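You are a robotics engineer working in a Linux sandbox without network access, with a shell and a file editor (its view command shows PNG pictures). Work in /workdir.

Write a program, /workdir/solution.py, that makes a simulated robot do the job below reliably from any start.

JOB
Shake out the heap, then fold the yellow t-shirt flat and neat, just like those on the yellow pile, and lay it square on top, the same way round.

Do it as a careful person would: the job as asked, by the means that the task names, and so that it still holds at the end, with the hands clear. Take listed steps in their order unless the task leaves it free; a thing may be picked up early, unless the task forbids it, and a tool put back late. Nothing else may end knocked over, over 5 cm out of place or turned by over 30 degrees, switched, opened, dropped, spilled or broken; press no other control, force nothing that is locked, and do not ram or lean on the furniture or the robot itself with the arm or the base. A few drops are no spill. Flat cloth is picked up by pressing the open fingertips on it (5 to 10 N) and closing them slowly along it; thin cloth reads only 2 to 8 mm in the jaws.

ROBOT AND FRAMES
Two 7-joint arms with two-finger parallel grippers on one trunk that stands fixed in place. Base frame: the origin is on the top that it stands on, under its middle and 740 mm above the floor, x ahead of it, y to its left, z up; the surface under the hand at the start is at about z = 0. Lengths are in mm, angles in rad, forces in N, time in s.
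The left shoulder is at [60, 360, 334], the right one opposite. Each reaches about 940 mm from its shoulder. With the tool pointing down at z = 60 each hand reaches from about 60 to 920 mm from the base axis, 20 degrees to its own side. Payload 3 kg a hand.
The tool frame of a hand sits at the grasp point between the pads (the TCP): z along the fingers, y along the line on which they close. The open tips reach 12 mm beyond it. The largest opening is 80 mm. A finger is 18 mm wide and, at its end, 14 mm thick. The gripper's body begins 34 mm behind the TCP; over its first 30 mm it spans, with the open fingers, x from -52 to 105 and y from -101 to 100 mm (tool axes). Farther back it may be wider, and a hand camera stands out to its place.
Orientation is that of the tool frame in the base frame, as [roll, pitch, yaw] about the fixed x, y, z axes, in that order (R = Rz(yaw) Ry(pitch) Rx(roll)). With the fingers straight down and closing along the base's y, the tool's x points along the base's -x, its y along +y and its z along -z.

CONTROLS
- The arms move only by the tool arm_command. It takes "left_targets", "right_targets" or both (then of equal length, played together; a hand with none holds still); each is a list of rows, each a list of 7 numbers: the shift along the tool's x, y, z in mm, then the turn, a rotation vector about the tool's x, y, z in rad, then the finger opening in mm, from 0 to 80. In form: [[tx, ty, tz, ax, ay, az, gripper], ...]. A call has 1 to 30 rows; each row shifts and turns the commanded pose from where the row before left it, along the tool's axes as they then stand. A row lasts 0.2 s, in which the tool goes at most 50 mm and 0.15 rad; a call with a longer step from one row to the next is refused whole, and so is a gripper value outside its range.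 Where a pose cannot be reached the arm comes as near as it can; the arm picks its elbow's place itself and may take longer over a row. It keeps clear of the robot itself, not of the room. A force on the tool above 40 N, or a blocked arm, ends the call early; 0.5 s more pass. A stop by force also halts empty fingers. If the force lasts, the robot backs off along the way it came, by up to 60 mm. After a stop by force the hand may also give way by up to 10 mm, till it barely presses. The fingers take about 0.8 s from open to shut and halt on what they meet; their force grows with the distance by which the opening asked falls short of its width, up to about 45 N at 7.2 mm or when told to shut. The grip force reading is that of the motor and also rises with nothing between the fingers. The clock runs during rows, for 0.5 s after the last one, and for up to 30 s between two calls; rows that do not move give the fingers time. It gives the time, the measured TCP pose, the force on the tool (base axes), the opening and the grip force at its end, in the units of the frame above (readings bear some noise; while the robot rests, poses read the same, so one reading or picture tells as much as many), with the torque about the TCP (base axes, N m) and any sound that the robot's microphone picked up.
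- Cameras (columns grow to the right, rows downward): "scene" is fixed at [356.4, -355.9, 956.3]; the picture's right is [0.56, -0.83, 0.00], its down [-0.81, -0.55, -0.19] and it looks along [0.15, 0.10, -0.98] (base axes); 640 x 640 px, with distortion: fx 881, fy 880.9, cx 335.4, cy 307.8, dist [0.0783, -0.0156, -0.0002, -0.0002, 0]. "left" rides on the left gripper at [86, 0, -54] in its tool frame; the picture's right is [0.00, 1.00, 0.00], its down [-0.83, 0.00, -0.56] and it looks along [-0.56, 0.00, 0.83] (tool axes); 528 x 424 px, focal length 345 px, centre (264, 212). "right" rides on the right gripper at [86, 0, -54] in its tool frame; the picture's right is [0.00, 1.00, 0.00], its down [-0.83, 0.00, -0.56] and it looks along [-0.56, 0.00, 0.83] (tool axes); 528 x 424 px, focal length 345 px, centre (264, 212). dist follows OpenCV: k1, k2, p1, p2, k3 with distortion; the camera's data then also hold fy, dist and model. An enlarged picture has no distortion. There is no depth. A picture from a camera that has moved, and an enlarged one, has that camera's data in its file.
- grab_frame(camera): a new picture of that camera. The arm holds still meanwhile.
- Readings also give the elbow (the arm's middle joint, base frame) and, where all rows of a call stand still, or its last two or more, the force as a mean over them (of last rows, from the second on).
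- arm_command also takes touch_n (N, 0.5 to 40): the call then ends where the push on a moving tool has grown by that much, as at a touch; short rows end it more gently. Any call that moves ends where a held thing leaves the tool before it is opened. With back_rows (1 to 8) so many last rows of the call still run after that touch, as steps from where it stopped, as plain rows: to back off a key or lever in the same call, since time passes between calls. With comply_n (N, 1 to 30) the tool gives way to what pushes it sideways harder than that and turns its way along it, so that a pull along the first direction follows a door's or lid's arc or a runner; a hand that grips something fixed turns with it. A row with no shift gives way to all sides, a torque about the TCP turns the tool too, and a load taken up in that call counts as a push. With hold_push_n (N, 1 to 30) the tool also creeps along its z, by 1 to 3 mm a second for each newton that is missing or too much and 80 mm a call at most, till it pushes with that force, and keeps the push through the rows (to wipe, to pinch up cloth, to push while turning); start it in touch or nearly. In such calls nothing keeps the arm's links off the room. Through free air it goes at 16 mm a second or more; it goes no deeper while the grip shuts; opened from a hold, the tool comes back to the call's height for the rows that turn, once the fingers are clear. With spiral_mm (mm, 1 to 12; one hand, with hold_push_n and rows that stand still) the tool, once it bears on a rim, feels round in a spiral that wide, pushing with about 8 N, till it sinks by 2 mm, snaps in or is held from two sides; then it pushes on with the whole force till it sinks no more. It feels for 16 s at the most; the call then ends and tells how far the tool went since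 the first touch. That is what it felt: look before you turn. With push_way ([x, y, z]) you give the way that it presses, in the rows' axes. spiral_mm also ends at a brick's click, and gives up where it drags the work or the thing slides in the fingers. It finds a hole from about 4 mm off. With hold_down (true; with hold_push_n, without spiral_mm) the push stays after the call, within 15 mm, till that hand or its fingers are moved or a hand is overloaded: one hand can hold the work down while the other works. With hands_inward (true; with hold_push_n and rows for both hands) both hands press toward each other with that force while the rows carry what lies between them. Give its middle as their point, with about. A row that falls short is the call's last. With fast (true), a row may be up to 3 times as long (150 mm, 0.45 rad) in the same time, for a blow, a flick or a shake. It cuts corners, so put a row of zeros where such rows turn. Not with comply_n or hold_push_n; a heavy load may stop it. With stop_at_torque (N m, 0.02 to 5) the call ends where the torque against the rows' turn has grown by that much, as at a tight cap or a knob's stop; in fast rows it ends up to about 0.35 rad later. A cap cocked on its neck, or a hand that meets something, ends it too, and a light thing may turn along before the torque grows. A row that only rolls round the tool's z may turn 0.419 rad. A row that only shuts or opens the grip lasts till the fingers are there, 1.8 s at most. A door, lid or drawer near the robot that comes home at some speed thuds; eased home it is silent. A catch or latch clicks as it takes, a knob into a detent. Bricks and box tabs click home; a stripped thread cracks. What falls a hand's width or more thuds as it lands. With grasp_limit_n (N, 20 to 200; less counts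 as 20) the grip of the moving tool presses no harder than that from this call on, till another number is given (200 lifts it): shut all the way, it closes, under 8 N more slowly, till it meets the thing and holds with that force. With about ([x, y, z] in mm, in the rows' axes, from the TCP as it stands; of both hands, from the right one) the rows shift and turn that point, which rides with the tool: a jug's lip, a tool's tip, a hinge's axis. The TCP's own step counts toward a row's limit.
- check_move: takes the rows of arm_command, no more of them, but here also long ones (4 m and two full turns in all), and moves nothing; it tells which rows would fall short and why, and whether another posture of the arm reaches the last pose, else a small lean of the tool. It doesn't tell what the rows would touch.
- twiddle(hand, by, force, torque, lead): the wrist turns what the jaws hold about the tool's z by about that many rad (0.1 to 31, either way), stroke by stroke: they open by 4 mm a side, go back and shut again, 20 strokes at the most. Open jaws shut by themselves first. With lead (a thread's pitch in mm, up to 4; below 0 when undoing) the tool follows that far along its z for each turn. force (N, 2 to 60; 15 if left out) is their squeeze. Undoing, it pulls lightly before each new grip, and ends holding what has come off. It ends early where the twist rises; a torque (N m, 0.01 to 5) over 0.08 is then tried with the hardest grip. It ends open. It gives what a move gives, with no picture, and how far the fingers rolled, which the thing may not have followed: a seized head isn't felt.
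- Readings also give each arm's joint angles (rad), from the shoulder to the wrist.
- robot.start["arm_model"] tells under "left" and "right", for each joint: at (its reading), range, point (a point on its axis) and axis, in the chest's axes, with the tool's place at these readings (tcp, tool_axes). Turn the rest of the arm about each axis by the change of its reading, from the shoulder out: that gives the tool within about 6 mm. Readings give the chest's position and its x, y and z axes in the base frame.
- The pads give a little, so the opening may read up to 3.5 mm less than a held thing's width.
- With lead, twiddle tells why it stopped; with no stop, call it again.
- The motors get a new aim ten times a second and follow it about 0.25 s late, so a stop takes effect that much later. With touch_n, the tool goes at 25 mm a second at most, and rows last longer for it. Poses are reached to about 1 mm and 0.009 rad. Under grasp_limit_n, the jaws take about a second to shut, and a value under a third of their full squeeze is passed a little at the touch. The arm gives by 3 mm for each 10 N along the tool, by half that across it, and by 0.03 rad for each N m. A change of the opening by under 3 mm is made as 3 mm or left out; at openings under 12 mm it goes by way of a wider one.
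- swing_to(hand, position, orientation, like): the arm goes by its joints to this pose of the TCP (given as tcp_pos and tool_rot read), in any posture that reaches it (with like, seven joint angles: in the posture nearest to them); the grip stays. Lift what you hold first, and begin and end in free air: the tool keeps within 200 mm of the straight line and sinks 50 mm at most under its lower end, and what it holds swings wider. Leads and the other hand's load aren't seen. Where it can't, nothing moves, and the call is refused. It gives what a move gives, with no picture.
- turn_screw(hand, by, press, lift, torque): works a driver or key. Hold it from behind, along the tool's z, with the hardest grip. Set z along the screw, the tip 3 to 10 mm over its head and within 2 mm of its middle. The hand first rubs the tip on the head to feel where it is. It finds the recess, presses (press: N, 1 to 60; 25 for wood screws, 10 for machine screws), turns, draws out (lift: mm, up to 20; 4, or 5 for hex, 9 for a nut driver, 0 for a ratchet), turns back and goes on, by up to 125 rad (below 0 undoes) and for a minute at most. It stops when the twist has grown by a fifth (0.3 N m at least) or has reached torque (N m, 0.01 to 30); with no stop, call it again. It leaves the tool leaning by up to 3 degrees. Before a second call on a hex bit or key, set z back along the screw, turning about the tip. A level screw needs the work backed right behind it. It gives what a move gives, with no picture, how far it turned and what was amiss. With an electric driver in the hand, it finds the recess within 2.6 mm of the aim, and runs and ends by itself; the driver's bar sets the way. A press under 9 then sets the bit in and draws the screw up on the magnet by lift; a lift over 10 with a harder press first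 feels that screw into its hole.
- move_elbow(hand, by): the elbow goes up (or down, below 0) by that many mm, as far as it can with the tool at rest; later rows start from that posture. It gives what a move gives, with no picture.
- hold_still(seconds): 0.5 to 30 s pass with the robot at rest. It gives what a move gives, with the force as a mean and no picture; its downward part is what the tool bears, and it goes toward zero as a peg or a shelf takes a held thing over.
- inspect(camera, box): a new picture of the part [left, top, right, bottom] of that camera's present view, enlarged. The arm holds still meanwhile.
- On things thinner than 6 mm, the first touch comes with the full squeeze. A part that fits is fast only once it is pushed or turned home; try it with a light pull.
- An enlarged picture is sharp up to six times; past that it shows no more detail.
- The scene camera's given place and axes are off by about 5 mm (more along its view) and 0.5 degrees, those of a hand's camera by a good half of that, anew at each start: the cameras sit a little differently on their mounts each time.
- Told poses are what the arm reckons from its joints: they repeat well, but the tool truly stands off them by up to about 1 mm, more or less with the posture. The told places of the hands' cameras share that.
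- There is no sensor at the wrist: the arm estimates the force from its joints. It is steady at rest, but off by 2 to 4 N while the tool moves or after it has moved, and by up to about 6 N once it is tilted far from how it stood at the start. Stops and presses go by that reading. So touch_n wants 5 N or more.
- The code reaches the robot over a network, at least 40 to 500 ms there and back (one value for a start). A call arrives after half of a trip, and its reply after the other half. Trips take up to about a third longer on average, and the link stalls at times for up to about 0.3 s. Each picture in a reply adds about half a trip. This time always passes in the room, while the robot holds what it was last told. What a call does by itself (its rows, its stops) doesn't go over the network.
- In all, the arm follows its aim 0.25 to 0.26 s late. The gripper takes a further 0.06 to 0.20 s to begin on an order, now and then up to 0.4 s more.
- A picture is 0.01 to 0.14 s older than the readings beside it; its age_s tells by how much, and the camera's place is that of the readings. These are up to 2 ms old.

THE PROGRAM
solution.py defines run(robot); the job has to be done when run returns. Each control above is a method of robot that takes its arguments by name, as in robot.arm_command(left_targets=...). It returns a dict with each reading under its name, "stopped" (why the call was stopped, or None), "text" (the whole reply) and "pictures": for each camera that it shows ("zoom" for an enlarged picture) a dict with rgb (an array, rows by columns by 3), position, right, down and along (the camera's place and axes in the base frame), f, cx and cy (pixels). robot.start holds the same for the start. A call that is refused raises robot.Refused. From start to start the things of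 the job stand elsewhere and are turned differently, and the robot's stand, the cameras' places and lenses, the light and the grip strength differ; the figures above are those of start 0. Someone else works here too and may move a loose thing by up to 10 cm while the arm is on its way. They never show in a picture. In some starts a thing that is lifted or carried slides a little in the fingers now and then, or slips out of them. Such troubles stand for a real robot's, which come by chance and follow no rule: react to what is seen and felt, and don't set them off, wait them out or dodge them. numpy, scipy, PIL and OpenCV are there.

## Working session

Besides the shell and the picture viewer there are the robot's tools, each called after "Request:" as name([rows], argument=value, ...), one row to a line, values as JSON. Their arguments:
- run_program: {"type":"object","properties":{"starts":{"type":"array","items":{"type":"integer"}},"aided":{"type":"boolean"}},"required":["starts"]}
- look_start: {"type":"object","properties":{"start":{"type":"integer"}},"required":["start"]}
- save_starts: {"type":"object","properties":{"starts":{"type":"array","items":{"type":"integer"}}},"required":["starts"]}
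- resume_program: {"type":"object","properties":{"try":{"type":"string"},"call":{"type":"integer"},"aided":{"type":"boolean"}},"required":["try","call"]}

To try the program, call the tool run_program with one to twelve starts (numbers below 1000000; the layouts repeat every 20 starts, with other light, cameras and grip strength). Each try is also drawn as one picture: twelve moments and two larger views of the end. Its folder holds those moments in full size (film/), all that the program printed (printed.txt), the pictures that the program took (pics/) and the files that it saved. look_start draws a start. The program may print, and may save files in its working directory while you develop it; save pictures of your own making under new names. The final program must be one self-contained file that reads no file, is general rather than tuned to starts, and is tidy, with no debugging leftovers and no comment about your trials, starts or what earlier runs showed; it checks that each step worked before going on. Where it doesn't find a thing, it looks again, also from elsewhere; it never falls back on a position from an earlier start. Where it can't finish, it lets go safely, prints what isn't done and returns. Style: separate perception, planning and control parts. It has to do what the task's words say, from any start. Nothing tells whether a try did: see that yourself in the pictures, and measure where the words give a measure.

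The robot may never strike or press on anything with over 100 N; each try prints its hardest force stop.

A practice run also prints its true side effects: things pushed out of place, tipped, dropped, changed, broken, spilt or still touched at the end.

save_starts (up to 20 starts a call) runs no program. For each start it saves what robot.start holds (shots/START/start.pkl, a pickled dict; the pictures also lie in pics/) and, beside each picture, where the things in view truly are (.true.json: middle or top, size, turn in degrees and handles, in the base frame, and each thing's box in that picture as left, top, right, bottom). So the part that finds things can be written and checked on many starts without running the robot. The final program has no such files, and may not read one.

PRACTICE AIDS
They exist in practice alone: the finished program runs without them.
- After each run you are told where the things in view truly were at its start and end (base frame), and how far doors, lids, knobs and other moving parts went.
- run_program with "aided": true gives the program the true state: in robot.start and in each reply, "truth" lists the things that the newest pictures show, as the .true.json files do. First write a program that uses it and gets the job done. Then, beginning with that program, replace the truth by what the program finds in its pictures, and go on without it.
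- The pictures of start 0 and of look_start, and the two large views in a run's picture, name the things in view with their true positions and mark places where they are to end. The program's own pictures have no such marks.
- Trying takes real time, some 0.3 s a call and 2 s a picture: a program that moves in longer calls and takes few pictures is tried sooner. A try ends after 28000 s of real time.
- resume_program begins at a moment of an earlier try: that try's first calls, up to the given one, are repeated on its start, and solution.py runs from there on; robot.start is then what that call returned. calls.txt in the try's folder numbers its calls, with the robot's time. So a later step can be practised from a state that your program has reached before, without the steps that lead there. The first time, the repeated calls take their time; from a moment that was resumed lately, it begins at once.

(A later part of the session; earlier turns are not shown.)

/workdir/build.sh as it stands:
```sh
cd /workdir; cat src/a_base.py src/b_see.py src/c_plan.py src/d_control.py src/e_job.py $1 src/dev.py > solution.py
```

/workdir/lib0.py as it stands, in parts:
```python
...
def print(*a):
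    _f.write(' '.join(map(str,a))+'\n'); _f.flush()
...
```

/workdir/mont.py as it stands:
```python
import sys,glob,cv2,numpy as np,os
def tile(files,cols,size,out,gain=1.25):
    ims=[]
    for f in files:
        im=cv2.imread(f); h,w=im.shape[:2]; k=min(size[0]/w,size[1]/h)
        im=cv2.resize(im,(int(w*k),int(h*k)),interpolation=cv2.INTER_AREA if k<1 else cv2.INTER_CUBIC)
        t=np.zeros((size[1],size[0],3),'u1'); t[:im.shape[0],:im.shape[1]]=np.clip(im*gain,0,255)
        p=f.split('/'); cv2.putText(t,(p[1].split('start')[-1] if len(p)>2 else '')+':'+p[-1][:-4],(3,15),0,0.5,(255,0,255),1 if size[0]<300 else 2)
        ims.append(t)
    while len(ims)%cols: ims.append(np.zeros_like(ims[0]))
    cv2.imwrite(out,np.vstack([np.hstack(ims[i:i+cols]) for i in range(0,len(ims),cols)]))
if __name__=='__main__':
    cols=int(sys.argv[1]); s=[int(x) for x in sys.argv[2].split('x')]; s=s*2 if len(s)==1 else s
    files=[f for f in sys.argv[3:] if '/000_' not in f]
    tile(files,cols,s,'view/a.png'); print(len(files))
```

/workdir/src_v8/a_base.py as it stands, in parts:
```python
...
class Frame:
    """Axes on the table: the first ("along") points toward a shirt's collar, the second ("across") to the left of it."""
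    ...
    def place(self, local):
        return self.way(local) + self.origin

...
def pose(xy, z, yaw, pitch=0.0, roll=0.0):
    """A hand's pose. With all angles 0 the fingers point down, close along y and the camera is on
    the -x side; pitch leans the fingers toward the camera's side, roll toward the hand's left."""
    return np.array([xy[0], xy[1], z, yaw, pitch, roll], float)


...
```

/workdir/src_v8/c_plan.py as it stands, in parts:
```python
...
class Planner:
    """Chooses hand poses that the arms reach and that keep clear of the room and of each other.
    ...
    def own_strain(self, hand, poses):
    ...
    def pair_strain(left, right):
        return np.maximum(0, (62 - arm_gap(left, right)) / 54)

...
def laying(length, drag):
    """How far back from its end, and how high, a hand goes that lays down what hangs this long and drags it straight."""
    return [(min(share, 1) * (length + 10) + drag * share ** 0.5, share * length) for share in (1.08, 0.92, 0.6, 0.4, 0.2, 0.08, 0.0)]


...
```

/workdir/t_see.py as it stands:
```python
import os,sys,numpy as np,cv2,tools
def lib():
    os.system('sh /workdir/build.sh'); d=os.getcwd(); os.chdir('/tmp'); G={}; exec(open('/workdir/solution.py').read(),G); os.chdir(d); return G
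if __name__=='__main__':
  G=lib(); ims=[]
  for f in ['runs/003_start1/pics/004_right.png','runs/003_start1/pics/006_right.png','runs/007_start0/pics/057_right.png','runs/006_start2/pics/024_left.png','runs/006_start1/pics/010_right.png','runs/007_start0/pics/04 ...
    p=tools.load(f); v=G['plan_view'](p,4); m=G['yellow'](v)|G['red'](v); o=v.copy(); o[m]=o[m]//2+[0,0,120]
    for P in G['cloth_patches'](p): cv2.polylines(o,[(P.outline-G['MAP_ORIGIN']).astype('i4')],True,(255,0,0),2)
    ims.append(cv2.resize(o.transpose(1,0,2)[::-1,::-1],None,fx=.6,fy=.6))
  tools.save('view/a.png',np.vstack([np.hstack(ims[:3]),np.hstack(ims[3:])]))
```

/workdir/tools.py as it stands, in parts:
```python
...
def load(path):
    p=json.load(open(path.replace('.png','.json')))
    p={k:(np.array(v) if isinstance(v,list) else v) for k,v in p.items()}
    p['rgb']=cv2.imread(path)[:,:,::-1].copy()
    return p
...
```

View /workdir/view/a.png

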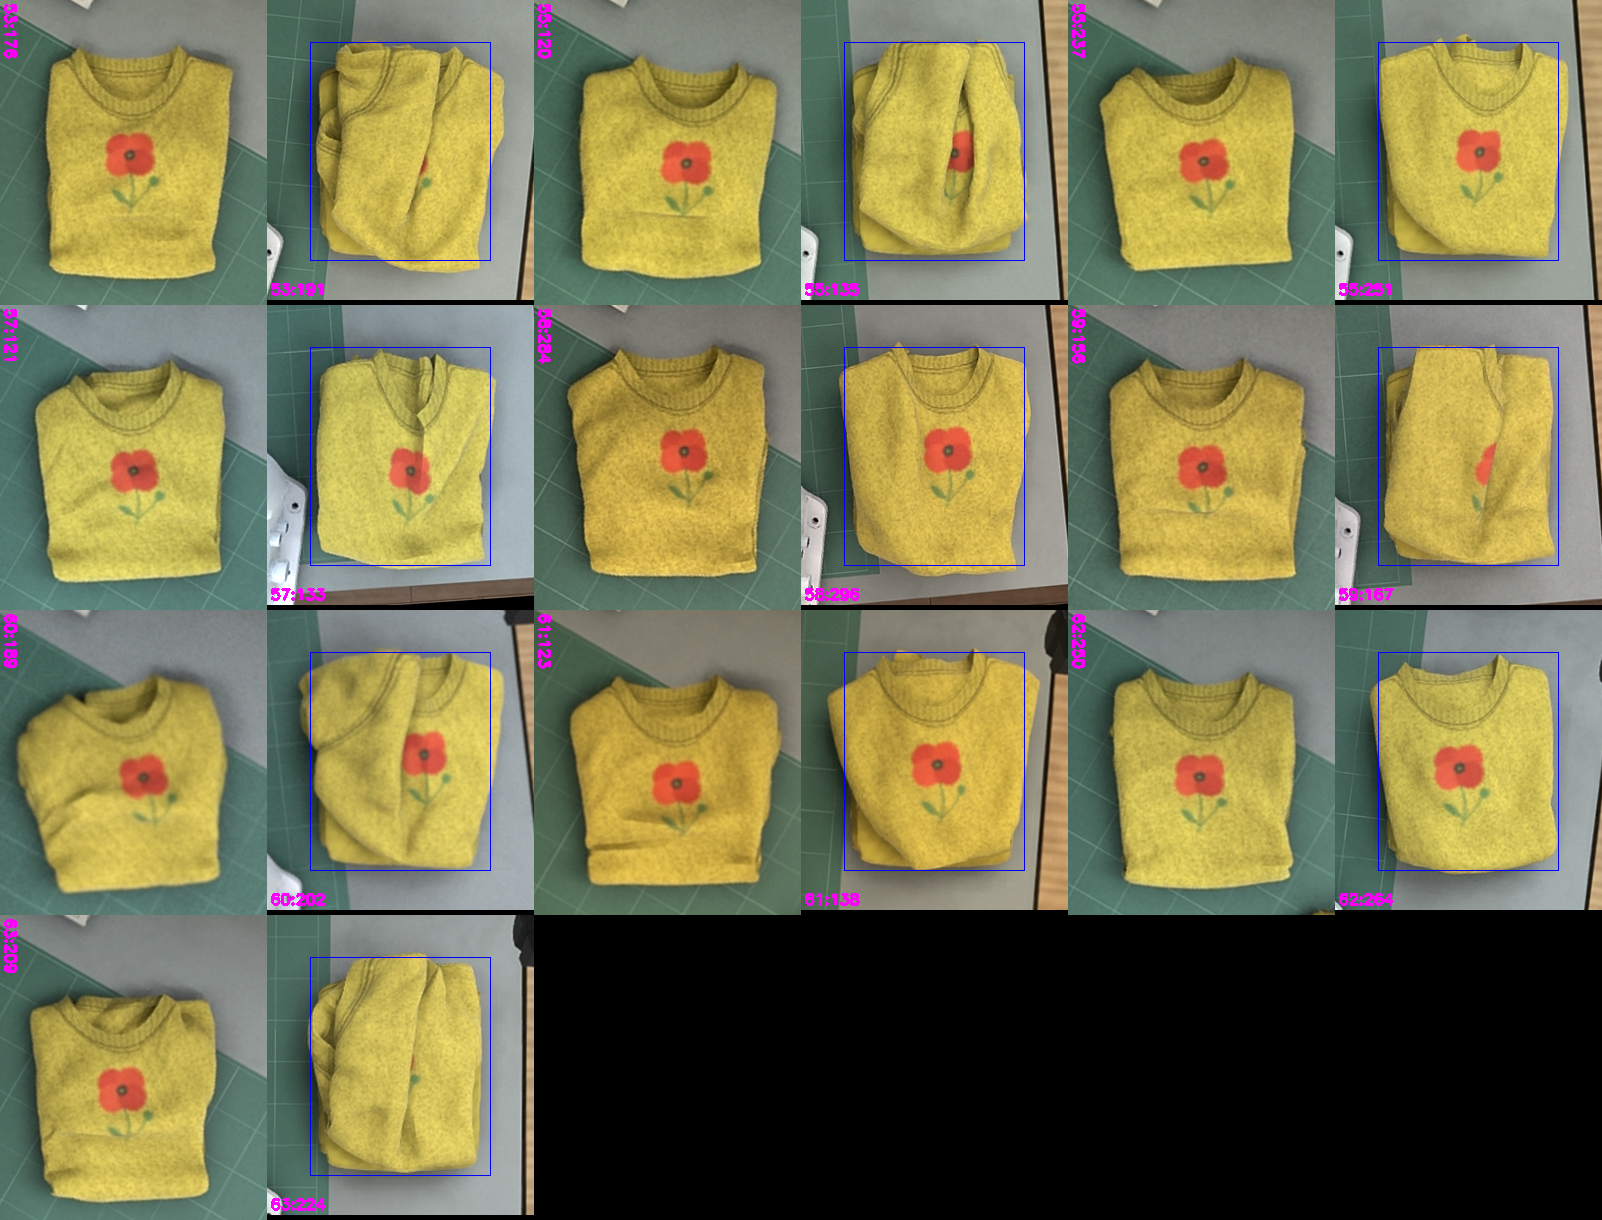

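```bash
cd /workdir; for k in 53 55 57 58 59 60 61 62 63; do echo == $k; awk '/^STEP stack/{f=1} /^STEP inspect/{f=0} f' runs/029_start$k/log.txt | grep -E 'carry plan|PUSH.* w[0-9]\.|stopped' | cut -c1-170; done; ls runs/023_start42/pics runs/026_start42/pics | grep png | tr '\n' ' '
```

```text
== 53
carry plan 0.80 -16 [317 -359 23 -62 24 9.00] [365 -567 311 -92 23 -21] [87 -597 71 -84 24 0.00] [1 0 0] [0.69 0.00 0.00]
 #145 t=438.0/3806 PUSH r[317 -358 19.70] w6.2 F[1, -3, 7] q3=0.3 e[208 -385 624] 
== 55
carry plan 0.80 -16 [318 -356 23 -64 24 9.00] [338 -614 293 -102 23 -21] [76 -597 71 -94 24 0.00] [1 0 0] [0.78 0.00 0.00]
 #95 t=291.8/2448 PUSH r[320 -354 17.20] w4.7 F[-3, -3, 8] q3=0.2 e[213 -381 622] 
carry plan 0.80 -16 [332 -359 23 -55 24 9.00] [331 -614 279 -102 23 -21] [82 -597 71 -94 24 0.00] [1 0 6] [0.78 0.00 0.29]
 #199 t=614.0/4763 PUSH r[334 -358 19.00] w5.0 F[-3, 0, 8] q3=0.2 e[214 -382 621] 
== 57
carry plan 0.80 -7 [326 -362 23 -55 33 9.00] [281 -583 289 -106 31 -22] [23 -565 71 -94 33 0.00] [17 0 0] [0.61 0.00 0.00]
 #95 t=303.7/2507 PUSH r[325 -358 18.30] w5.3 F[0, -1, 8] q3=0.1 e[220 -399 616] 
== 58
 #108 t=311.0/2594 PUSH r[369 -427 20] w3.4 F[1, 0, 7] q3=-0.4 e[229 -376 613] 
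 #117 t=333.7/2781 PUSH r[449 -197 14.60] w4.1 F[3, 2, 6] q3=0.1 e[260 -312 588] 
 #125 t=355.9/2968 PUSH l[311 -130 14.40] w4.8 F[1, 0, 6] q3=0.1 e[184 147 548] r[583 -444 14.90] w5.1 F[1, 1, 4] q3=0.0 e[294 -403 558] 
 #135 t=384.6/3154 PUSH r[181 -36 14.60] w5.1 F[2, 2, 5] q3=-0.0 e[142 -198 605] 
 #145 t=409.7/3363 PUSH l[270 -164 16.60] w4.4 F[0, 1, 6] q3=0.3 e[206 152 539] 
 #153 t=431.5/3554 PUSH r[406 24 16.00] w3.7 F[0, 0, 7] q3=0.3 e[256 -226 558] 
 #161 t=461.8/3801 PUSH l[332 -70 16.20] w4.4 F[1, -2, 6] q3=0.2 e[220 191 563] r[563 -434 17.90] w4.1 F[0, 3, 5] q3=0.0 e[285 -420 563] 
 #170 t=496.3/4080 PUSH l[422 -122 15.50] w4.1 F[1, 0, 5] q3=0.1 e[232 155 520] r[350 -432 16.40] w3.7 F[2, 0, 6] q3=-0.5 e[233 -379 610] 
 #172 t=504.5/4159  l[302 40 528] w4.1 F[3, -3, 0] q3=0.1 e[-1.90 403 652] r[501 -300 530] w3.4 F[0, 4, 0] q3=0.0 e[47 -362 660] stopped in row 17 (left hand): the force 
 #182 t=546.0/4473 PUSH l[284 -31 14.90] w3.7 F[-1, 1, 6] q3=0.1 e[189 192 583] r[451 -331 15.10] w3.7 F[3, 0, 6] q3=0.1 e[253 -364 598] 
 #193 t=585.5/4710 PUSH l[270 9.50 15.20] w3.7 F[0, 1, 6] q3=0.1 e[184 205 594] r[484 -272 16.10] w3.4 F[1, 0, 6] q3=0.2 e[265 -351 588] 
 #195 t=591.6/4742  l[305 26 529] w3.7 F[2, -3, 0] q3=0.2 e[-1.00 385 654] r[560 -281 529] w3.4 F[-1, 2, -1] q3=0.3 e[92 -343 659] stopped in row 12 (left hand): the forc
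 #204 t=625.0/4901 PUSH l[290 -13.80 14.70] w3.7 F[0, 1, 5] q3=0.1 e[193 200 586] r[463 -336 15.10] w4.4 F[0, 2, 6] q3=0.1 e[256 -369 595] 
 #206 t=630.7/4947  l[305 26 529] w3.7 F[2, -3, 2] q3=0.2 e[-3.00 384 653] r[560 -287 526] w4.4 F[0, 4, -1] q3=0.3 e[88 -340 659] stopped in row 11 (right hand): the forc
 #215 t=656.9/5079 PUSH l[432 -45 15.10] w2.4 F[0, 0, 6] q3=0.1 e[245 200 550] r[510 -287 15.20] w2.0 F[2, 0, 6] q3=0.2 e[274 -361 581] 
 #223 t=686.8/5230 PUSH l[483 -310 17.30] w2.4 F[-2, 1, 7] q3=0.3 e[273 113 355] r[366 -382 18.20] w2.7 F[2, 2, 5] q3=-0.1 e[224 -356 616] 
 #233 t=724.0/5420 PUSH l[378 -161 19.80] w5.8 F[0, -1, 9] q3=0.5 e[301 203 489] r[250 -239 21] w7.1 F[1, 5, 7] q3=0.0 e[178 -286 629] 
carry plan 0.80 -13 [327 -362 23 -58 27 9.00] [301 -611 307 -105 25 -21] [27 -583 71 -96 27 0.00] [17 0 0] [0.72 0.00 0.00]
 #244 t=762.8/5678 PUSH r[328 -359 19.10] w6.5 F[1, 0, 10] q3=0.1 e[214 -382 621] 
== 59
carry plan 0.80 -13 [323 -363 23 -60 27 9.00] [309 -604 297 -104 25 -21] [43 -583 71 -95 27 0.00] [1 0 0] [0.78 0.00 0.00]
 #126 t=365.6/3116 PUSH r[322 -360 18.00] w4.6 F[0, -2, 8] q3=0.1 e[214 -384 621] 
== 60
carry plan 0.80 -10 [327 -371 23 -47 30 9.00] [361 -609 280 -107 28 -22] [113 -580 71 -97 30 0.00] [1 0 0] [0.67 0.00 0.00]
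 #152 t=473.4/4029 PUSH r[328 -367 18.30] w6.4 F[0, -1, 10] q3=0.1 e[219 -394 617] 
== 61
carry plan 0.80 -22 [324 -366 22 -59 18.00 9.00] [416 -591 285 -91 16.98 -20] [161 -611 70 -85 18.00 0.00] [1 0 0] [0.68 0.00 0.00]
 #98 t=297.9/2439 PUSH r[323 -362 17.20] w4.9 F[0, 2, 12] q3=0.2 e[214 -372 622] 
== 62
carry plan 0.80 -19 [317 -358 23 -62 21 9.00] [427 -559 291 -90 19.79 -20] [168 -592 71 -83 21 0.00] [1 0 0] [0.76 0.00 0.00]
 #212 t=621.6/4646 PUSH r[317 -353 17.20] w5.1 F[-2, -1, 8] q3=0.2 e[212 -369 623] 
== 63
carry plan 0.80 -16 [309 -359 23 -57 24 9.00] [386 -593 281 -98 23 -21] [135 -595 71 -90 24 0.00] [1 0 0] [0.70 0.00 0.00]
 #172 t=532.4/4325 PUSH r[308 -358 18.00] w3.8 F[2, -2, 6] q3=0.2 e[209 -381 624] 
096_right.png 098_right.png 100_right.png 111_right.png 118_left.png 119_right.png 124_right.png 126_right.png 133_left.png 134_right.png 140_right.png 142_right.png 096_right.png 098_right.png 100_right.png 102_right.png 104_right.png 108_right.png 110_right.png 112_right.png 122_right.png 133_right.png 135_right.png 137_right.png 140_right.png 150_right.png 152_right.png 157_right.png 159_right.png 163_right.png 165_right.png 
```

```bash
cd /workdir; python3 - <<'E'
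import glob,json,mont
fs=[]
for d in ('023_start42','024_start45','026_start42'):
    for f in sorted(glob.glob(f'runs/{d}/pics/*.png')):
        j=json.load(open(f[:-4]+'.json')); print(f,[round(x) for x in j['position']])
E
```

```text
runs/023_start42/pics/096_right.png [389, -240, 593]
runs/023_start42/pics/098_right.png [208, -550, 472]
runs/023_start42/pics/100_right.png [390, -240, 593]
runs/023_start42/pics/111_right.png [391, -242, 592]
runs/023_start42/pics/118_left.png [449, -79, 263]
runs/023_start42/pics/119_right.png [603, -344, 332]
runs/023_start42/pics/124_right.png [209, -550, 472]
runs/023_start42/pics/126_right.png [390, -242, 593]
runs/023_start42/pics/133_left.png [405, 271, 471]
runs/023_start42/pics/134_right.png [419, -500, 380]
runs/023_start42/pics/140_right.png [389, -241, 592]
runs/023_start42/pics/142_right.png [210, -552, 473]
runs/024_start45/pics/096_right.png [389, -240, 593]
runs/024_start45/pics/098_right.png [208, -550, 472]
runs/024_start45/pics/100_right.png [389, -239, 593]
runs/024_start45/pics/112_right.png [389, -238, 593]
runs/024_start45/pics/119_left.png [441, -74, 255]
runs/024_start45/pics/120_right.png [596, -354, 323]
runs/024_start45/pics/125_right.png [207, -551, 472]
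runs/024_start45/pics/127_right.png [389, -241, 595]
runs/024_start45/pics/134_left.png [405, 273, 473]
runs/024_start45/pics/135_right.png [418, -542, 365]
runs/024_start45/pics/141_right.png [389, -240, 593]
runs/024_start45/pics/143_right.png [209, -550, 473]
runs/026_start42/pics/096_right.png [389, -240, 593]
runs/026_start42/pics/098_right.png [208, -549, 472]
runs/026_start42/pics/100_right.png [360, -171, 423]
runs/026_start42/pics/102_right.png [360, -60, 424]
runs/026_start42/pics/104_right.png [389, -241, 591]
runs/026_start42/pics/108_right.png [361, -171, 422]
runs/026_start42/pics/110_right.png [359, -60, 423]
runs/026_start42/pics/112_right.png [390, -241, 592]
runs/026_start42/pics/122_right.png [390, -242, 591]
runs/026_start42/pics/133_right.png [440, -251, 422]
runs/026_start42/pics/135_right.png [439, -361, 423]
runs/026_start42/pics/137_right.png [210, -550, 473]
runs/026_start42/pics/140_right.png [390, -240, 592]
runs/026_start42/pics/150_right.png [209, -550, 472]
runs/026_start42/pics/152_right.png [299, -550, 472]
runs/026_start42/pics/157_right.png [210, -551, 473]
runs/026_start42/pics/159_right.png [300, -550, 472]
runs/026_start42/pics/163_right.png [211, -551, 473]
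runs/026_start42/pics/165_right.png [300, -550, 472]
```

```bash
cd /workdir; A=runs/023_start42/pics; B=runs/024_start45/pics; C=runs/026_start42/pics; python3 mont.py 4 400x322 $A/126_right.png $A/134_right.png $A/142_right.png $C/150_right.png $B/127_right.png $B/135_right.png $B/143_right.png $A/133_left.png
```

```text
8
```

View /workdir/view/a.png

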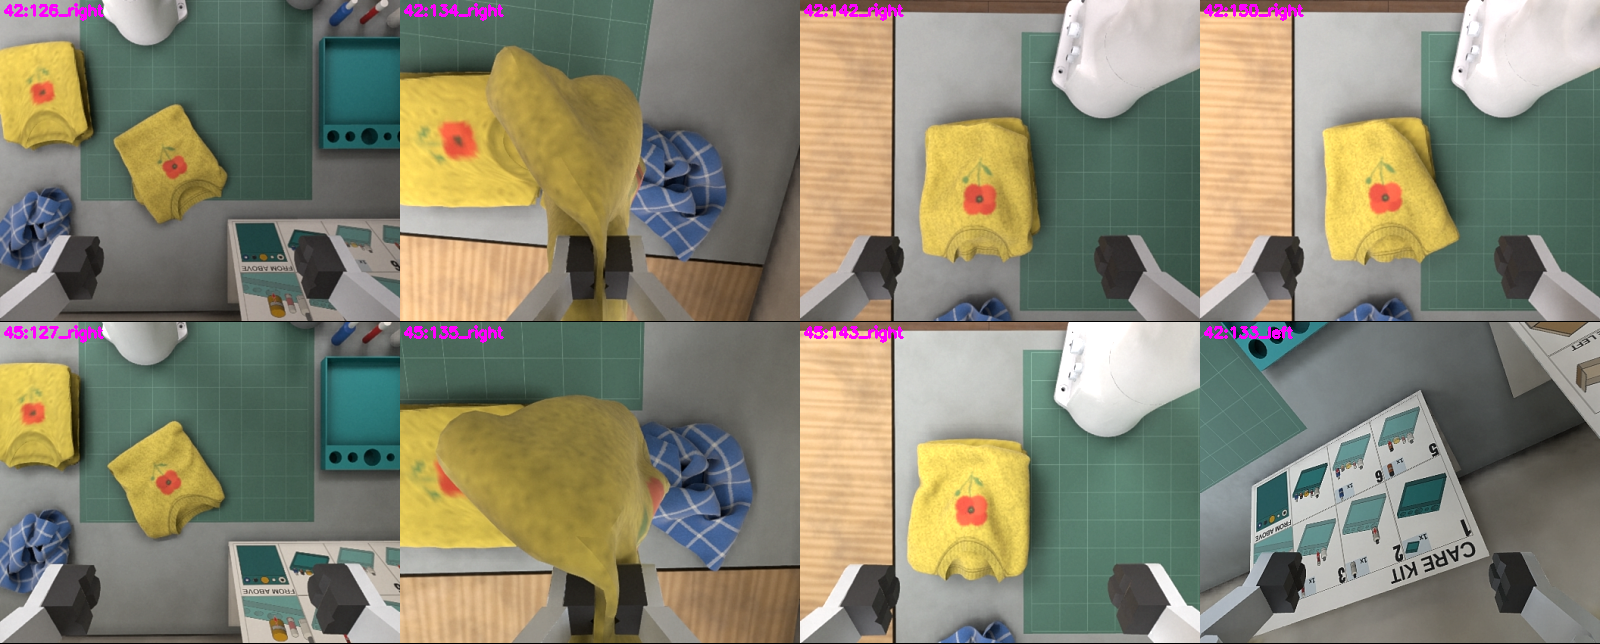

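```bash
cd /workdir; python3 - <<'E'
import json,glob,numpy as np
for k in range(20):
    for f in sorted(glob.glob(f'shots/{k}/pics/*.true.json'))+sorted(glob.glob(f'shots/{k}/*.true.json')):
        T=json.load(open(f)); T=T['things'] if isinstance(T,dict) else T
        P=[t for t in T if t['name'].startswith('folded')]
        if len(P)==2: print(k,[{a:b for a,b in p.items() if a not in('name','box')} for p in P]); break
E
grep -h '^pile' runs/0{20,29}_start*/log.txt | awk '{print $2,$3,$4}' | sort -u | awk 'NR%3==0' | tr '\n' ';'
```

```text
1 [{'centre': [241.0, -606.0, 31.0], 'size': [189.0, 229.0, 21.0], 'yaw': -86.0, 'tilt': 0, 'foot_top_z': [21.0, 42.0]}, {'centre': [254.0, -600.0, 10.0], 'size': [189.0, 229.0, 21.0], 'yaw': -89.0, 'tilt': 0, 'foot_top_z': [-2.0, 22.0]}]
2 [{'centre': [252.0, -580.0, 31.0], 'size': [189.0, 229.0, 21.0], 'yaw': -83.0, 'tilt': 0, 'foot_top_z': [21.0, 42.0]}, {'centre': [264.0, -570.0, 10.0], 'size': [189.0, 229.0, 21.0], 'yaw': -86.0, 'tilt': 0, 'foot_top_z': [-2.0, 22.0]}]
3 [{'centre': [220.0, -592.0, 31.0], 'size': [189.0, 229.0, 21.0], 'yaw': -90.0, 'tilt': 0, 'foot_top_z': [21.0, 42.0]}, {'centre': [230.0, -589.0, 10.0], 'size': [189.0, 229.0, 21.0], 'yaw': -92.0, 'tilt': 0, 'foot_top_z': [-2.0, 22.0]}]
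5 [{'centre': [251.0, -597.0, 31.0], 'size': [189.0, 229.0, 21.0], 'yaw': -90.0, 'tilt': 0, 'foot_top_z': [21.0, 42.0]}, {'centre': [261.0, -594.0, 10.0], 'size': [189.0, 229.0, 21.0], 'yaw': -93.0, 'tilt': 0, 'foot_top_z': [-2.0, 22.0]}]
6 [{'centre': [220.0, -582.0, 31.0], 'size': [189.0, 229.0, 21.0], 'yaw': -87.0, 'tilt': 0, 'foot_top_z': [21.0, 42.0]}, {'centre': [231.0, -576.0, 10.0], 'size': [189.0, 229.0, 21.0], 'yaw': -89.0, 'tilt': 0, 'foot_top_z': [-2.0, 22.0]}]
9 [{'centre': [219.0, -573.0, 31.0], 'size': [189.0, 229.0, 21.0], 'yaw': -98.0, 'tilt': 0, 'foot_top_z': [21.0, 42.0]}, {'centre': [229.0, -576.0, 10.0], 'size': [189.0, 229.0, 21.0], 'yaw': -101.0, 'tilt': 0, 'foot_top_z': [-2.0, 22.0]}]
11 [{'centre': [230.0, -600.0, 31.0], 'size': [189.0, 229.0, 21.0], 'yaw': -94.0, 'tilt': 0, 'foot_top_z': [21.0, 42.0]}, {'centre': [240.0, -600.0, 10.0], 'size': [189.0, 229.0, 21.0], 'yaw': -96.0, 'tilt': 0, 'foot_top_z': [-2.0, 22.0]}]
12 [{'centre': [181.0, -586.0, 31.0], 'size': [189.0, 229.0, 21.0], 'yaw': -78.0, 'tilt': 0, 'foot_top_z': [21.0, 42.0]}, {'centre': [191.0, -574.0, 10.0], 'size': [189.0, 229.0, 21.0], 'yaw': -80.0, 'tilt': 0, 'foot_top_z': [-2.0, 22.0]}]
13 [{'centre': [181.0, -582.0, 31.0], 'size': [189.0, 229.0, 21.0], 'yaw': -84.0, 'tilt': 0, 'foot_top_z': [21.0, 42.0]}, {'centre': [192.0, -573.0, 10.0], 'size': [189.0, 229.0, 21.0], 'yaw': -86.0, 'tilt': 0, 'foot_top_z': [-2.0, 22.0]}]
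14 [{'centre': [102.0, -556.0, 31.0], 'size': [189.0, 229.0, 21.0], 'yaw': -87.0, 'tilt': 0, 'foot_top_z': [21.0, 42.0]}, {'centre': [114.0, -550.0, 10.0], 'size': [189.0, 229.0, 21.0], 'yaw': -89.0, 'tilt': 0, 'foot_top_z': [-2.0, 22.0]}]
16 [{'centre': [115.0, -586.0, 31.0], 'size': [189.0, 229.0, 21.0], 'yaw': -82.0, 'tilt': 0, 'foot_top_z': [21.0, 42.0]}, {'centre': [126.0, -576.0, 10.0], 'size': [189.0, 229.0, 21.0], 'yaw': -84.0, 'tilt': 0, 'foot_top_z': [-2.0, 22.0]}]
19 [{'centre': [124.0, -587.0, 31.0], 'size': [189.0, 229.0, 21.0], 'yaw': -95.0, 'tilt': 0, 'foot_top_z': [21.0, 42.0]}, {'centre': [134.0, -589.0, 10.0], 'size': [189.0, 229.0, 21.0], 'yaw': -97.0, 'tilt': 0, 'foot_top_z': [-2.0, 22.0]}]
[[[104 -566] -3.90;[[[109 -556] 3.47;[[[113 -556] 11.95;[[[116 -587] 8.44;[[[116 -588] -5.79;[[[116 -588] -6.15;[[[129 -586] -4.73;[[[159 -599] -3.71;[[[178 -584] 6.32;[[[183 -583] 12.33;[[[184 -583] 12.32;[[[189 -585] -6.53;[[[191 -584] -6.25;[[[212 -591] 0.47;[[[216 -596] 0.20;[[[218 -580] 3.13;[[[226 -595] -3.50;[[[236 -600] 3.89;[[[247 -580] 6.65;[[[248 -593] -0.13;[[[249 -579] 7.20;[]  ;
```

```bash
cd /workdir; cat > t_stage.py <<'E'
import numpy as np,sys
from t_see import lib
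G=lib(); G['note']=lambda *a:None; globals().update({k:v for k,v in G.items() if not k.startswith('__')})
Pl=Planner()
for hd in (-12,0,12,24):
  print('heading',hd,'  (rows: y of the middle; cols: x) max of own-left / own-right / pair')
  xs=range(290,391,20); print('     ',*['%14d'%x for x in xs])
  for y in range(-540,-419,20):
    out=[]
    for x in xs:
        T=Frame(Frame((x,y),hd).place((-113,0)),hd); L=225
        st=laying(L-18,15)
        l=np.array([pose(T.place((b+18,75)),70+r,hd-90,-22) for b,r in st]); r=np.array([pose(T.place((b+18,-75)),70+r,hd-90,22) for b,r in st])
        a,la=Pl.own_strain('left',l); b,lb=Pl.own_strain('right',r)
        out.append('%4.1f %4.1f %4.1f'%(a.max(),b.max(),Pl.pair_strain(la,lb).max()))
    print('%5d'%y,*[' '+o for o in out])
E
python3 t_stage.py
```

```text
heading -12   (rows: y of the middle; cols: x) max of own-left / own-right / pair
                 290            310            330            350            370            390
 -540   5.3  0.5  2.0   4.2  0.3  1.7   4.5  0.2  1.5   4.8  0.0  1.3   5.1  0.0  1.1   5.4  0.0  0.8
 -520   4.8  0.9  1.9   3.9  0.7  1.7   4.0  0.5  1.4   4.3  0.3  1.2   4.6  0.1  1.0   4.9  0.0  0.8
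 -500   3.8  1.3  1.7   3.5  1.1  1.5   3.4  0.9  1.3   3.7  0.7  1.1   4.1  0.4  0.9   4.4  0.1  0.7
 -480   2.7  1.7  1.5   2.6  1.5  1.3   2.9  1.2  1.1   3.2  1.0  1.0   3.5  0.7  0.8   3.9  0.4  0.6
 -460   2.7  2.1  1.2   2.0  1.8  1.1   2.4  1.6  1.0   2.7  1.3  0.8   3.0  1.0  0.6   3.4  0.7  0.4
 -440   2.7  2.9  0.9   1.5  2.7  0.9   1.8  1.9  0.8   2.2  1.6  0.6   2.5  1.3  0.4   2.9  1.0  0.3
 -420   2.7  4.3  0.7   1.2  3.3  0.6   1.3  2.2  0.5   1.7  1.9  0.3   2.0  1.6  0.2   2.4  1.2  0.1
heading 0   (rows: y of the middle; cols: x) max of own-left / own-right / pair
                 290            310            330            350            370            390
 -540   6.8  0.0  2.0   5.7  0.0  1.9   4.5  0.0  1.6   3.5  0.0  1.4   3.8  0.0  1.2   4.1  0.0  1.0
 -520   5.4  0.3  1.9   5.4  0.1  1.8   4.3  0.0  1.6   3.0  0.0  1.3   3.3  0.0  1.1   3.6  0.0  0.9
 -500   4.0  0.6  1.7   4.0  0.4  1.6   4.0  0.2  1.4   2.9  0.0  1.2   2.8  0.0  1.0   3.1  0.0  0.8
 -480   4.0  1.0  1.6   2.5  0.8  1.4   2.7  0.6  1.2   2.7  0.3  1.1   2.3  0.0  0.9   2.6  0.0  0.7
 -460   4.0  1.4  1.5   2.5  1.2  1.1   1.1  0.9  1.0   1.4  0.6  0.9   1.7  0.4  0.7   2.1  0.1  0.5
 -440   4.0  1.8  1.3   2.5  1.5  1.0   0.9  1.2  0.8   0.9  1.0  0.6   1.2  0.7  0.5   1.6  0.3  0.3
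 -420   4.0  2.5  1.1   2.5  2.0  0.8   0.9  1.6  0.5   0.4  1.2  0.4   0.7  0.9  0.2   1.1  0.6  0.1
heading 12   (rows: y of the middle; cols: x) max of own-left / own-right / pair
                 290            310            330            350            370            390
 -540   8.2  0.0  2.2   7.4  0.0  1.8   6.1  0.0  1.7   4.9  0.0  1.5   3.7  0.0  1.3   3.3  0.0  1.2
 -520   6.3  0.0  2.0   6.6  0.0  1.8   5.8  0.0  1.6   4.5  0.0  1.5   3.3  0.0  1.2   2.4  0.0  1.0
 -500   4.5  0.0  2.1   4.7  0.0  1.8   5.0  0.0  1.5   4.2  0.0  1.3   3.0  0.0  1.1   1.9  0.0  0.9
 -480   4.9  0.4  2.2   4.3  0.2  1.8   3.2  0.0  1.4   3.5  0.0  1.2   2.8  0.0  1.0   1.6  0.0  0.8
 -460   5.8  0.8  2.2   4.3  0.5  1.8   2.7  0.2  1.4   1.8  0.0  1.0   2.1  0.0  0.8   1.4  0.0  0.6
 -440   5.8  1.1  2.0   4.3  0.9  1.7   2.7  0.6  1.3   1.2  0.3  1.0   0.4  0.0  0.6   0.7  0.0  0.4
 -420   5.5  1.5  1.8   4.3  1.2  1.5   2.7  0.9  1.2   1.2  0.6  0.8   0.0  0.2  0.5   0.0  0.0  0.1
heading 24   (rows: y of the middle; cols: x) max of own-left / own-right / pair
                 290            310            330            350            370            390
 -540  10.4  0.0  2.3   9.1  0.0  2.1   7.7  0.0  1.8   6.4  0.0  1.6   5.0  0.0  1.5   4.5  0.0  1.4
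 -520   8.4  0.0  2.2   8.6  0.0  2.0   7.4  0.0  1.7   6.2  0.0  1.5   5.0  0.0  1.3   3.7  0.0  1.2
 -500   6.5  0.0  2.0   6.7  0.0  1.8   6.8  0.0  1.6   5.6  0.0  1.5   4.4  0.0  1.3   3.2  0.0  1.0
 -480   4.6  0.0  2.2   4.8  0.0  1.9   5.1  0.0  1.6   5.2  0.0  1.3   4.0  0.0  1.1   2.8  0.0  0.9
 -460   4.3  0.2  2.4   3.4  0.0  2.1   3.2  0.0  1.8   3.5  0.0  1.4   3.6  0.0  1.0   2.4  0.0  0.8
 -440   5.0  0.5  2.5   4.3  0.2  2.2   3.8  0.0  1.8   2.3  0.0  1.4   2.0  0.0  1.0   2.1  0.0  0.7
 -420   5.8  0.8  2.5   5.4  0.5  2.2   3.8  0.2  1.8   2.3  0.0  1.4   0.8  0.0  1.0   0.5  0.0  0.6
```

```bash
cd /workdir; ls; wc -l src/*.py; cat build.sh; cat src/a_base.py
```

```text
build.sh
e1.py
ed.py
gw.py
hm.py
ins.py
kin.py
lib0.py
log.txt
mock.py
mont.py
ov.py
pics
pv.py
runs
seq.py
shots
solution.py
src
src_v1
src_v2
src_v3
src_v4
src_v5
src_v6
src_v7
src_v8
start0
steps.py
summ.py
surv.py
t_back.py
t_half.py
t_k.py
t_k2.py
t_k3.py
t_k4.py
t_line.py
t_match.py
t_mock.py
t_probe.py
t_probe2.py
t_probe3.py
t_see.py
t_st.py
t_stage.py
t_w.py
t_x.py
tools.py
view
x
  112 src/a_base.py
  269 src/b_see.py
  356 src/c_plan.py
  165 src/d_control.py
   32 src/dev.py
  242 src/e_job.py
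 1176 total
cd /workdir; cat src/a_base.py src/b_see.py src/c_plan.py src/d_control.py src/e_job.py $1 src/dev.py > solution.py
"""Shakes out the yellow t-shirt, folds it and lays it on the yellow pile.

The shirt is hung up by its tips until a hem corner and the opposite sleeve are found. It is then held
at a shoulder and the hem, shaken, and laid face down with that side folded in. The other side and the
lower half are folded over it, and the packet is turned face up and carried to the pile. Every step
begins with a look at what the one before it left. Lengths are in mm, angles in degrees.
"""
from contextlib import suppress
from itertools import cycle, product

import cv2
import numpy as np
from scipy.ndimage import map_coordinates
from scipy.optimize import minimize
from scipy.spatial.transform import Rotation


class Setback(Exception):
    """A step did not work; the hands let go and the work begins anew."""


class Miss(Setback):
    """A pinch caught nothing, and the cloth still lies as it did."""


# ---------------------------------------------------------------- geometry

HANDS = ("left", "right")
FINGERS_DOWN = np.diag([-1.0, 1.0, -1.0])


def norm(v):
    return np.linalg.norm(v, axis=-1)


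def unit(v):
    v = np.asarray(v, float)
    return v / np.maximum(norm(v), 1e-9)[..., None]


def square_to(axes, v):
    """The direction of the part of v that is square to these unit vectors."""
    return unit(v - (v * axes).sum(-1)[..., None] * axes)


def heading(v):
    return float(np.degrees(np.arctan2(v[1], v[0])))


def direction(degrees):
    return np.array([np.cos(np.radians(degrees)), np.sin(np.radians(degrees))])


def turning(degrees):
    return np.column_stack([direction(degrees), direction(degrees + 90)])


def wrap(degrees, period=360.0):
    return (degrees + period / 2) % period - period / 2


class Frame:
    """Axes on the table: the first ("along") points toward a shirt's collar, the second ("across") to the left of it."""

    def __init__(self, origin, angle):
        self.origin, self.angle = np.array(origin, float), float(angle)

    def way(self, local):
        return np.asarray(local, float) @ turning(self.angle).T

    def place(self, local):
        return self.way(local) + self.origin

    def local(self, points):
        return (np.asarray(points, float) - self.origin) @ turning(self.angle)


def pose(xy, z, yaw, pitch=0.0, roll=0.0):
    """A hand's pose. With all angles 0 the fingers point down, close along y and the camera is on
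    the -x side; pitch leans the fingers toward the camera's side, roll toward the hand's left."""
    return np.array([xy[0], xy[1], z, yaw, pitch, roll], float)


def moved(p, xy=(0.0, 0.0), z=0.0):
    return p + [xy[0], xy[1], z, 0, 0, 0]


def tipped(p, way, degrees):
    """The pose with its fingers swung toward this way, about a level axis."""
    swing = Rotation.from_rotvec(np.radians(degrees) * np.array([way[1], -way[0], 0]))
    yaw, pitch, roll = (swing * Rotation.from_euler("ZYX", p[3:], degrees=True)).as_euler("ZYX", degrees=True)
    return pose(p, p[2], p[3] + wrap(yaw - p[3]), pitch, roll)


def tool_axes(p):
    return Rotation.from_euler("ZYX", p[..., 3:], degrees=True).as_matrix() @ FINGERS_DOWN


def backed(p, distance):
    return p - np.pad(distance * tool_axes(p)[:, 2], (0, 3))


def table_height(p):
    """The height of the TCP at which the fingertips, leaning as in this pose, meet the bare table."""
    lean = np.radians(p[4])
    return 12.3 * np.cos(lean) + 9 * abs(np.sin(lean))


def touching(point, level, yaw, pitch, roll=0.0):
    """The pose in which the fingertips meet a surface of this height round this point."""
    p = pose(point + direction(yaw) * 8 * np.sin(np.radians(pitch)), level, yaw, pitch, roll)
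    return moved(p, z=table_height(p))
```

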